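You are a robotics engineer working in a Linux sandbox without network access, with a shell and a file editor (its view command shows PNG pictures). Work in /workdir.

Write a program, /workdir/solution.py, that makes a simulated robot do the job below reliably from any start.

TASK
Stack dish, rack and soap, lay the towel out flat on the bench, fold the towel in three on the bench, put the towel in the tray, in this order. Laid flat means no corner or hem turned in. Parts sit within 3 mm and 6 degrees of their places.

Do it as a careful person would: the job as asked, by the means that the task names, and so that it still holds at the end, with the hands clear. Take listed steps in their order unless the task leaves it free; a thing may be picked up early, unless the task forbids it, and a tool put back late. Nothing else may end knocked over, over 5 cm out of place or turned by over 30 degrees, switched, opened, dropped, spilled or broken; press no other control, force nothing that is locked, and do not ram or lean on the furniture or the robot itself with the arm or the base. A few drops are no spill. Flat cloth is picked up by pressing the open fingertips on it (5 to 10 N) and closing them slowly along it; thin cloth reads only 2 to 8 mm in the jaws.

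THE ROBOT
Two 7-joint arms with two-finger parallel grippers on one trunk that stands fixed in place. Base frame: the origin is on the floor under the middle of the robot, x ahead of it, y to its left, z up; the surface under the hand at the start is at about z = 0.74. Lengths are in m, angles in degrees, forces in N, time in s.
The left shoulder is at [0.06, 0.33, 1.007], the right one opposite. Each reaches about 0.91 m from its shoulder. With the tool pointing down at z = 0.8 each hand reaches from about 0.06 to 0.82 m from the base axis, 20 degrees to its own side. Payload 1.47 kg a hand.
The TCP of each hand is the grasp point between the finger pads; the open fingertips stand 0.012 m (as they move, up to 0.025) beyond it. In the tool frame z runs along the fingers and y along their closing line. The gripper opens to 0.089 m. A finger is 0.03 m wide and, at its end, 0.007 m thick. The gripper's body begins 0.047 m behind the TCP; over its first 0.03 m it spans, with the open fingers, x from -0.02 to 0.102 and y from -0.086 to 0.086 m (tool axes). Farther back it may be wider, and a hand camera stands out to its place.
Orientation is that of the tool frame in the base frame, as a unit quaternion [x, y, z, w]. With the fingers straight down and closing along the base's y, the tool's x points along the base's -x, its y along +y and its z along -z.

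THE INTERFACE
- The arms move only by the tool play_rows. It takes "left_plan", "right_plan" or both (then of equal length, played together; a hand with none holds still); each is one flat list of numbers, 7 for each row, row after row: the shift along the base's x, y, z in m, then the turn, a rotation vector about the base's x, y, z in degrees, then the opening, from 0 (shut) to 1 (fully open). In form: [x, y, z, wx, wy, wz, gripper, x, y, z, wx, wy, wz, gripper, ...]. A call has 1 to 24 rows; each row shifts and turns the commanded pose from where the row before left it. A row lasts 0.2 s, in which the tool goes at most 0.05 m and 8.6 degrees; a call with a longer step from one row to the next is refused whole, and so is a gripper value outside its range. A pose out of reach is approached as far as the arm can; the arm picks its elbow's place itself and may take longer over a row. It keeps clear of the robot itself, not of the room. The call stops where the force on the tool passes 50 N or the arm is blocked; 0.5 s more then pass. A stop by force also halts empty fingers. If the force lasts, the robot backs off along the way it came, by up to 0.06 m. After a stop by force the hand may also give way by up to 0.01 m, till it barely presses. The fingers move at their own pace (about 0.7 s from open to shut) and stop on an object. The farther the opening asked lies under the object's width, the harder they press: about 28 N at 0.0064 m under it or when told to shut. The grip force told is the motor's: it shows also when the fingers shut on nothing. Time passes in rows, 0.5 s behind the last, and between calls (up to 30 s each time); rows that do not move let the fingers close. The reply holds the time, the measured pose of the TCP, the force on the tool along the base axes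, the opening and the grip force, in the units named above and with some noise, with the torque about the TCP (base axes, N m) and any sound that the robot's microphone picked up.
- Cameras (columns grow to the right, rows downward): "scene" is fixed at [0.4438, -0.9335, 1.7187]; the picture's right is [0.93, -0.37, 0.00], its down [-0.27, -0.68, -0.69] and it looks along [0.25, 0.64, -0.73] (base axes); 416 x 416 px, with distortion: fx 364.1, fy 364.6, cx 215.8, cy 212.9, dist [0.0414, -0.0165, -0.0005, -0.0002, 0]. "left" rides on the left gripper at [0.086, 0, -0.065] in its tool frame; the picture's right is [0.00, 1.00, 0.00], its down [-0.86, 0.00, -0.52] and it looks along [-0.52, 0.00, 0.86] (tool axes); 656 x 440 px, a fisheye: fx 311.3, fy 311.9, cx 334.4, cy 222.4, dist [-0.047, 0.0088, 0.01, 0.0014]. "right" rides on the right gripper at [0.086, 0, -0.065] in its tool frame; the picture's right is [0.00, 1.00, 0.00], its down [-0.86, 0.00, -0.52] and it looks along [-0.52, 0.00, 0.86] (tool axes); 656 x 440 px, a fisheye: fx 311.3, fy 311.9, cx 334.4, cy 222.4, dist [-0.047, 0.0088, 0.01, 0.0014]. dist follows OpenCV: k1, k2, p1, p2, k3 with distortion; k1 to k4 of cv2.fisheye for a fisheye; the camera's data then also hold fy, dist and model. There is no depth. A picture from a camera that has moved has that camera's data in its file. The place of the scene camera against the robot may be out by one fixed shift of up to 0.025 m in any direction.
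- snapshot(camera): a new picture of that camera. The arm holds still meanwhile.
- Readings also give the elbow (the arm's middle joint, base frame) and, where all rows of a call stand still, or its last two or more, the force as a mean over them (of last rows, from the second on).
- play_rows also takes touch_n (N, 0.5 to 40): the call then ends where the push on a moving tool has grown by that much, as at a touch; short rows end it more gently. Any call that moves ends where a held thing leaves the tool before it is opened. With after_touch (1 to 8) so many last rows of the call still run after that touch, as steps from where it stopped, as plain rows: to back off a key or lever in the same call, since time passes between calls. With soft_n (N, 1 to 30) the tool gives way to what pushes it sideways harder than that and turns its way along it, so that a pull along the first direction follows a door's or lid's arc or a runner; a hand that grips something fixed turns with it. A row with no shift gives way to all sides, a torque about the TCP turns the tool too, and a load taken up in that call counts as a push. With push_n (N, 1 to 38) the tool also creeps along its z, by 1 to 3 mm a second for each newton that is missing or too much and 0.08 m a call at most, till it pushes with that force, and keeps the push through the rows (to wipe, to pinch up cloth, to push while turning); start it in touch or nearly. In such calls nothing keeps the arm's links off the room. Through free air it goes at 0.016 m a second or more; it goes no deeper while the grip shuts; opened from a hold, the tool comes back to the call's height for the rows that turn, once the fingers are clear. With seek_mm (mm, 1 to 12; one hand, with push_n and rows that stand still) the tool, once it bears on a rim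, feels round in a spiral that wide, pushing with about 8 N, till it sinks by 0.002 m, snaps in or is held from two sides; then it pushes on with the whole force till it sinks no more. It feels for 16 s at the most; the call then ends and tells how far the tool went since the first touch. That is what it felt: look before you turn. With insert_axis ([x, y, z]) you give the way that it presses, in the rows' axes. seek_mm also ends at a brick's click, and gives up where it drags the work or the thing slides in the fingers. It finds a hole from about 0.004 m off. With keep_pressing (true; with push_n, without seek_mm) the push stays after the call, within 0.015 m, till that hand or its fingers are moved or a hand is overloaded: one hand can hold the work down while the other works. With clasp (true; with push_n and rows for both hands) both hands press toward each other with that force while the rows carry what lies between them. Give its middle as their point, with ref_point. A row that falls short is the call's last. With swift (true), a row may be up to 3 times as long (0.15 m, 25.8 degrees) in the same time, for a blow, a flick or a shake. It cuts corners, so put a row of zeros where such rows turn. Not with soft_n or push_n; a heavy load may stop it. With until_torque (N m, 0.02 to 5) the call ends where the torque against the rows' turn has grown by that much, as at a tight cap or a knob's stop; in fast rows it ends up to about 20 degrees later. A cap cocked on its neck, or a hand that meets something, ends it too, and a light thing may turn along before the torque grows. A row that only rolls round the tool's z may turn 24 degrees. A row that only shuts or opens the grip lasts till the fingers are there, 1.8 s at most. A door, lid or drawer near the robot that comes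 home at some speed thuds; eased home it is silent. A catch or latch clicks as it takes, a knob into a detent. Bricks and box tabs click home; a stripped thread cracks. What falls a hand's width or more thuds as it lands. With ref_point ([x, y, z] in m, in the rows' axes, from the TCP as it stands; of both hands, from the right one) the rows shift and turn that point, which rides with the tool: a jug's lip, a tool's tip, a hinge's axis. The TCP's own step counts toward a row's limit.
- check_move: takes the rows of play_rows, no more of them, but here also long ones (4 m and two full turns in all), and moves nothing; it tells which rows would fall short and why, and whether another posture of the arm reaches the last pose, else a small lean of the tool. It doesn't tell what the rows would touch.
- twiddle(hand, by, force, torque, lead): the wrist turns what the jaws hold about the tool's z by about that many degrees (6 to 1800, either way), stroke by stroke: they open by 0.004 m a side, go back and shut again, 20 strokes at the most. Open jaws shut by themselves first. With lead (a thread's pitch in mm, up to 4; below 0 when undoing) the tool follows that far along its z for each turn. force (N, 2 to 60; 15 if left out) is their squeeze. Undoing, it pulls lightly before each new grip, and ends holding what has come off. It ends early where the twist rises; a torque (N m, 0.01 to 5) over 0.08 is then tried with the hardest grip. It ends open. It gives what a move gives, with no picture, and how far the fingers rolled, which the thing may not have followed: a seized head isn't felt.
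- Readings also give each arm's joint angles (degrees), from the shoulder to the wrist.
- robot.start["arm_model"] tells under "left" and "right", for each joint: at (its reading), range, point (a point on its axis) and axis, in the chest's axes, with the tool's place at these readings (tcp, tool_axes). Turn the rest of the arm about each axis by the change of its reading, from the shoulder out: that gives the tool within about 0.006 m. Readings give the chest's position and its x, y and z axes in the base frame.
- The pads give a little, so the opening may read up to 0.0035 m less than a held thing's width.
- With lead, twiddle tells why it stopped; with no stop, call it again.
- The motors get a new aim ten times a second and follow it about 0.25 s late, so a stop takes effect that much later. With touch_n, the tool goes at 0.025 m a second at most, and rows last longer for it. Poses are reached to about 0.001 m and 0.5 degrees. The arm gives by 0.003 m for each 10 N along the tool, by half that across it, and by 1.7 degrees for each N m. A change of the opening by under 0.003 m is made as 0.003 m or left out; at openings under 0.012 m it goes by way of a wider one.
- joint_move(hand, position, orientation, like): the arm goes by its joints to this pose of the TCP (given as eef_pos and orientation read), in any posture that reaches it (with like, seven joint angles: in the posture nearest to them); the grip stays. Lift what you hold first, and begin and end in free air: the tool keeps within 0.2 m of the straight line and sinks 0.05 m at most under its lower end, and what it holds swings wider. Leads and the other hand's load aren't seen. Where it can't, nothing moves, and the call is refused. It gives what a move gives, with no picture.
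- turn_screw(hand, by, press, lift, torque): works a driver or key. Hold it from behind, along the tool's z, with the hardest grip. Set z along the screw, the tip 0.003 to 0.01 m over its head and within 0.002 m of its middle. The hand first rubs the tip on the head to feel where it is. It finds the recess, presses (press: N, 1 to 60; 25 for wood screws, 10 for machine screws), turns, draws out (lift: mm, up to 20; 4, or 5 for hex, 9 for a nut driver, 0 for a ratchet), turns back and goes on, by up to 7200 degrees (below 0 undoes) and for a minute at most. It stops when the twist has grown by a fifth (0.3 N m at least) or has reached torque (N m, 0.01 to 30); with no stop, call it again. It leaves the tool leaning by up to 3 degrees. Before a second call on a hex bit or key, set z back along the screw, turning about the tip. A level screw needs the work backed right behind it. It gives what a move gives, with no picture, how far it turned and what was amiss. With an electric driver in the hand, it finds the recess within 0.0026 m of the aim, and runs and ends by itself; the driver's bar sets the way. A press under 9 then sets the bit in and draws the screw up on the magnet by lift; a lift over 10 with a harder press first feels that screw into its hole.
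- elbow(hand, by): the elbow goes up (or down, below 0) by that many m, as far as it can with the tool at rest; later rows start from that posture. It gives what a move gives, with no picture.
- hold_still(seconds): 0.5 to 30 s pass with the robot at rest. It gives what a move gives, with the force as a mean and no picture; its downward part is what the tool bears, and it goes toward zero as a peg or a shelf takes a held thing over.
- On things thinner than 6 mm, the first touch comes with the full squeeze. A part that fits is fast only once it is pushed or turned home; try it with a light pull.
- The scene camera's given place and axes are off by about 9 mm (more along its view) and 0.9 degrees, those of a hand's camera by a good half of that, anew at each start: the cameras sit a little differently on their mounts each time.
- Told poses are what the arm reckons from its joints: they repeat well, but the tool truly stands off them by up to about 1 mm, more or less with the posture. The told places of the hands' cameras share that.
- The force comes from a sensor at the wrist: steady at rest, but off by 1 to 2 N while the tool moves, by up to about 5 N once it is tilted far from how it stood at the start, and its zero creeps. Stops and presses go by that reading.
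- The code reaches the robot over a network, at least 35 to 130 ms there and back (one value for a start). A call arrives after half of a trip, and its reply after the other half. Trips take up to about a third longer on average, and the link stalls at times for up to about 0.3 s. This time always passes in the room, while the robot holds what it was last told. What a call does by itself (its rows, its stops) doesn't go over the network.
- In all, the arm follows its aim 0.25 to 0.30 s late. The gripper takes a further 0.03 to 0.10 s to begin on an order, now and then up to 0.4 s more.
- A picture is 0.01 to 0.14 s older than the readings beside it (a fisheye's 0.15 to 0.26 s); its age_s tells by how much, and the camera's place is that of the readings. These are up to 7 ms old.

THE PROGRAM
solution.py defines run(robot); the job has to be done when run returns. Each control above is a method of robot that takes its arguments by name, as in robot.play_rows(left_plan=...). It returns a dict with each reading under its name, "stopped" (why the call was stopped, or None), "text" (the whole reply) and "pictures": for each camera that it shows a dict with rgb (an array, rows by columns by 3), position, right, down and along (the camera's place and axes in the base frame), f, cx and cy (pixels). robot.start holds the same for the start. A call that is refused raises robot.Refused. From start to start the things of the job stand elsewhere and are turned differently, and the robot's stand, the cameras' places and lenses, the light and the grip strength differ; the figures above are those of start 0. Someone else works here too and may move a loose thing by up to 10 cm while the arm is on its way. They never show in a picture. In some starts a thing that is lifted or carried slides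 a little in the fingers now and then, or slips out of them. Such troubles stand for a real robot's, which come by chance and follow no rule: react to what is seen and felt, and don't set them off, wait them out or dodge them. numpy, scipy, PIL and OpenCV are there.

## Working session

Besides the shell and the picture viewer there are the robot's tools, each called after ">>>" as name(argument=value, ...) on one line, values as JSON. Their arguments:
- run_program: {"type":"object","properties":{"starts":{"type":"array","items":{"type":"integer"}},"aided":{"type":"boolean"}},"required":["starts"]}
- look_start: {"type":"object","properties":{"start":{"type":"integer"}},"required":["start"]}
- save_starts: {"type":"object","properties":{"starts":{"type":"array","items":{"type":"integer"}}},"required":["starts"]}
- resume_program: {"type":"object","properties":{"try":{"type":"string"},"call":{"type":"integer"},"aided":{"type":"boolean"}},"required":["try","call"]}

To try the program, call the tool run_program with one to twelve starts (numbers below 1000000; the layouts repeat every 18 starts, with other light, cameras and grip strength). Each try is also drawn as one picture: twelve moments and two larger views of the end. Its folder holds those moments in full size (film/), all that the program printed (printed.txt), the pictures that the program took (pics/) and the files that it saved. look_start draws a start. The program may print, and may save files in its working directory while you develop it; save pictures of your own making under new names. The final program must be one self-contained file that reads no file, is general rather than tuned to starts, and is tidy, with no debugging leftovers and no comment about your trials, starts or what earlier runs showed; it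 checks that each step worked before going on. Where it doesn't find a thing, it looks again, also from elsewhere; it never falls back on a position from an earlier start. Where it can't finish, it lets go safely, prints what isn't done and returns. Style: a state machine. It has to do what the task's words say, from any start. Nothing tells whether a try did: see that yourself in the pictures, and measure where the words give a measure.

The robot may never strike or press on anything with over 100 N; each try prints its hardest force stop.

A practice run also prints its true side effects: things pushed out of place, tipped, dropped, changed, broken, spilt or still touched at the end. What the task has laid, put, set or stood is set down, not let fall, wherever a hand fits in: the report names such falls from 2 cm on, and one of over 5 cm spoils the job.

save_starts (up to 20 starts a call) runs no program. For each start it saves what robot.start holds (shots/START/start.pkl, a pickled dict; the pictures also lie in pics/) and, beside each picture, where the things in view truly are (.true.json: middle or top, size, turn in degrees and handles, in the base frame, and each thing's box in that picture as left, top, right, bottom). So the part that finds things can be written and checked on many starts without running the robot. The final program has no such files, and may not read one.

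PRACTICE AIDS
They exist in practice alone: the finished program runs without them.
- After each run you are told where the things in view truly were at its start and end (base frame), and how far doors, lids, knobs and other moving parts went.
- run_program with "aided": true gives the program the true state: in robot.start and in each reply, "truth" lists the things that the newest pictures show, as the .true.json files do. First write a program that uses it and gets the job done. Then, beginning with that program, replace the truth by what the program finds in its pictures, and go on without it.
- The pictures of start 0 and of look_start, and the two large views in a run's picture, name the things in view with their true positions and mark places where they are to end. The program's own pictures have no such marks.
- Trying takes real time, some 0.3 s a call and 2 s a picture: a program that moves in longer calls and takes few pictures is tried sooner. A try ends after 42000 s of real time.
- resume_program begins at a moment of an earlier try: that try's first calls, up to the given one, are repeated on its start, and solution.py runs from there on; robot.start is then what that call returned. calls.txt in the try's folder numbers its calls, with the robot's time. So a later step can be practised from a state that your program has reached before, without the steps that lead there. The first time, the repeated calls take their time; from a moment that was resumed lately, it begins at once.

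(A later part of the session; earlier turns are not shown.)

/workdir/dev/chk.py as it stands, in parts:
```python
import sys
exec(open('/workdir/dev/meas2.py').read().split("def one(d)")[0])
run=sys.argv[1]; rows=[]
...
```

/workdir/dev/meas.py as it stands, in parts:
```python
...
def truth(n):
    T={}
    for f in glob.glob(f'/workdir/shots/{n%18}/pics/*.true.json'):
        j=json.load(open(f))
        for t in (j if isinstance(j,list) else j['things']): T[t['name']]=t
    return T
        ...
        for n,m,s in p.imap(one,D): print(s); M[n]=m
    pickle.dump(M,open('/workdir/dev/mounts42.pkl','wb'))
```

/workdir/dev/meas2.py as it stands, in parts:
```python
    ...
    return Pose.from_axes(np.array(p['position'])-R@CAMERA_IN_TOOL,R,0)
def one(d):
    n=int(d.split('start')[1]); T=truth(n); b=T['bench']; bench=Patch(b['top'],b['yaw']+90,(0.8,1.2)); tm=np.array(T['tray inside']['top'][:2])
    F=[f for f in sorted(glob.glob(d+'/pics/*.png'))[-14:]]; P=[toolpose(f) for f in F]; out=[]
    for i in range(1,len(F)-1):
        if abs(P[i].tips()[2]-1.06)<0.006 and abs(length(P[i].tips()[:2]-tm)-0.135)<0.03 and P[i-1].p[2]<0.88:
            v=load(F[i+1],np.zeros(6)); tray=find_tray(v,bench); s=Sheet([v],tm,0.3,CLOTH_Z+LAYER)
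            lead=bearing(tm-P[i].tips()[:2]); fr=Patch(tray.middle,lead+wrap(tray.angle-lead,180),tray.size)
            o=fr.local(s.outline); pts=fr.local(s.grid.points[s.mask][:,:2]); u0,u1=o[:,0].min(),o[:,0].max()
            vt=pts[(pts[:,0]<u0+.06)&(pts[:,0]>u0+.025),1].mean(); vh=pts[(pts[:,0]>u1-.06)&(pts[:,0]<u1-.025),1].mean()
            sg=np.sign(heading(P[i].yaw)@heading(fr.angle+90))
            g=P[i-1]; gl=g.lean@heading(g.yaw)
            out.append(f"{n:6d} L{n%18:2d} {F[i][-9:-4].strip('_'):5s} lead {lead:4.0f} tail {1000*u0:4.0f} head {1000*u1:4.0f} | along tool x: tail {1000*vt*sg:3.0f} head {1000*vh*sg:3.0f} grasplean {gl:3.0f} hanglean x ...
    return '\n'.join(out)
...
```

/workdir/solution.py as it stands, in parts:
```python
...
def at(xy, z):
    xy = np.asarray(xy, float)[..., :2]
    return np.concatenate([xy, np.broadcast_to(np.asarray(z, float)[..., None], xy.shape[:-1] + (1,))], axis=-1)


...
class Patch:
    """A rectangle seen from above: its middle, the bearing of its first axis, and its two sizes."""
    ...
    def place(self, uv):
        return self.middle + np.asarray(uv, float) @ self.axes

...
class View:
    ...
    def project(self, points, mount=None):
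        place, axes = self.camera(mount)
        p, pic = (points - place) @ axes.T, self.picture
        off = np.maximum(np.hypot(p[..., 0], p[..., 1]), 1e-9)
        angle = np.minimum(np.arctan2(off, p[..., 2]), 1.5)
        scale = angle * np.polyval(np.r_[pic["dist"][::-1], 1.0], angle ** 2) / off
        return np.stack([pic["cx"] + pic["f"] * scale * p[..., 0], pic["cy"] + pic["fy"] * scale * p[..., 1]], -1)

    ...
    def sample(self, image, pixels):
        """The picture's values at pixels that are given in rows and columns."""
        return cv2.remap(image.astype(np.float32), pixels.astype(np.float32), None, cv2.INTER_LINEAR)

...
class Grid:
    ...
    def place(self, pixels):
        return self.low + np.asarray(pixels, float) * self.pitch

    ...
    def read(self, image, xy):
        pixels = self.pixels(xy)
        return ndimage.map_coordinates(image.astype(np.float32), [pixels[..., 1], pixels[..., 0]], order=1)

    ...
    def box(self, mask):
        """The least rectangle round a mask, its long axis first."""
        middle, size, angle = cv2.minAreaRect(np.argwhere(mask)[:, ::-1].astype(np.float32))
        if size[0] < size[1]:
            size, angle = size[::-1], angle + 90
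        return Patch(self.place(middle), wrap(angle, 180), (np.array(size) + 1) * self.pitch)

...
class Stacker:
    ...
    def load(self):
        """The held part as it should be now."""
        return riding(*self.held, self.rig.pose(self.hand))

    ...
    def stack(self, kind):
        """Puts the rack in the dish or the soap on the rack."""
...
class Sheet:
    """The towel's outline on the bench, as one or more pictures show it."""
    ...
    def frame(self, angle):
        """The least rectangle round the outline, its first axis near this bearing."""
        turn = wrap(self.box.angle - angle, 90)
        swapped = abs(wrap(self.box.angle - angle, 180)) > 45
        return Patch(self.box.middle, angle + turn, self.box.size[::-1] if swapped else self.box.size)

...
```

View /workdir/pics/m.png

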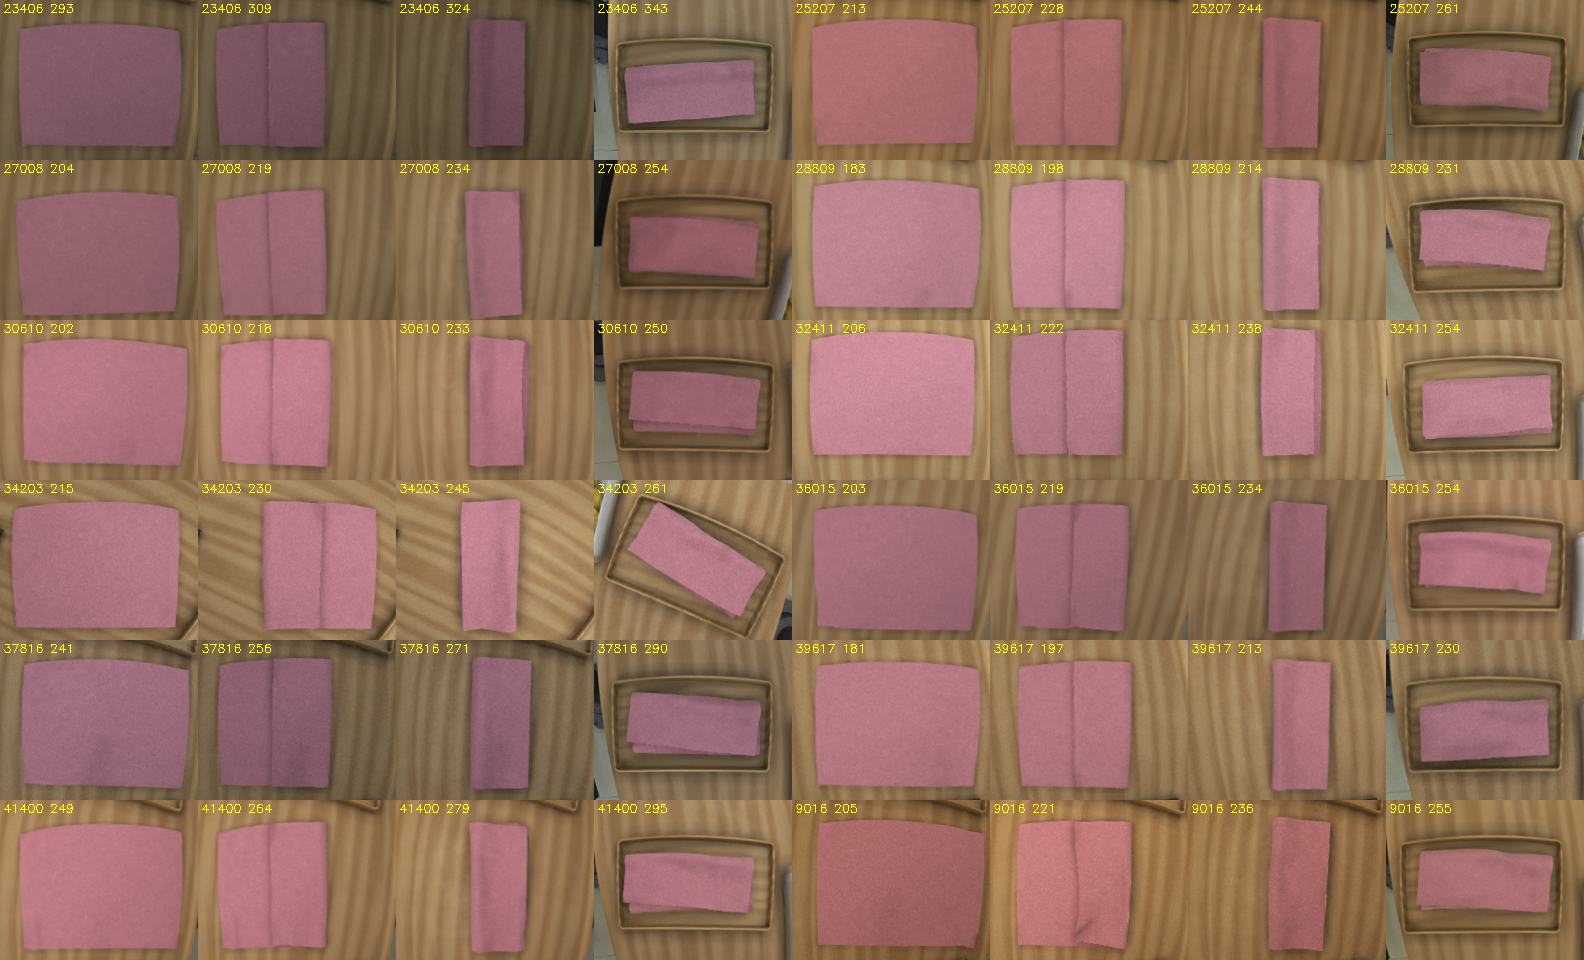

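```bash
cd /workdir && python3 - <<'EOF'
exec(open('/workdir/dev/meas2.py').read().split("def one(d)")[0])
M=pickle.load(open('/workdir/dev/mounts42.pkl','rb')); row=[]
for n,k in ((9016,205),(41400,249),(28809,183),(34203,215)):
    b=truth(n)['bench']; bench=Patch(b['top'],b['yaw']+90,(0.8,1.2))
    v=load(f'/workdir/runs/049_start{n}/pics/{k}_left.png',M[n]); s=Sheet([v],bench.place([-.15,0]),.65); fr=s.frame(s.box.angle)
    print(n,np.round(1000*fr.size))
    for signs in itertools.product((-1,1),repeat=2):
        t=np.arange(-0.015,0.07,0.0005); uv=np.stack(np.meshgrid(t,t,indexing='ij'),-1)
        im=v.sample(v.rgb,v.project(at(fr.place((fr.size/2-uv)*signs),s.z)))[...,::-1]
        im=np.clip(im*150/im.mean(),0,255).astype(np.uint8).copy(); cv2.putText(im,str(n),(3,160),0,.45,(0,0,0),1); row.append(im)
cv2.imwrite('/workdir/pics/m.png',np.hstack(row[:8]))
EOF
grep -c "open(\|truth\|pickle\|imwrite" solution.py
```

```text
9016 [402. 303.]
41400 [398. 306.]
28809 [402. 304.]
34203 [404. 305.]
0
```

View /workdir/pics/m.png

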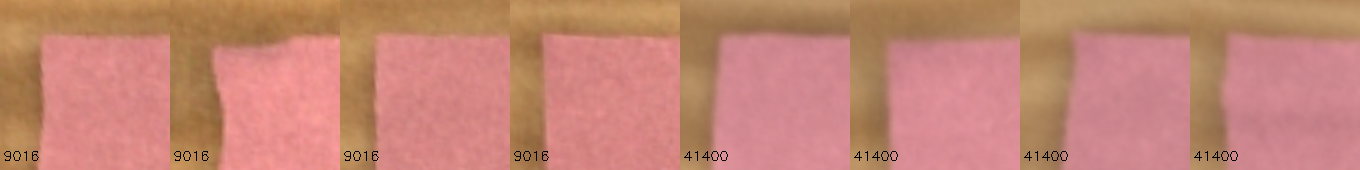

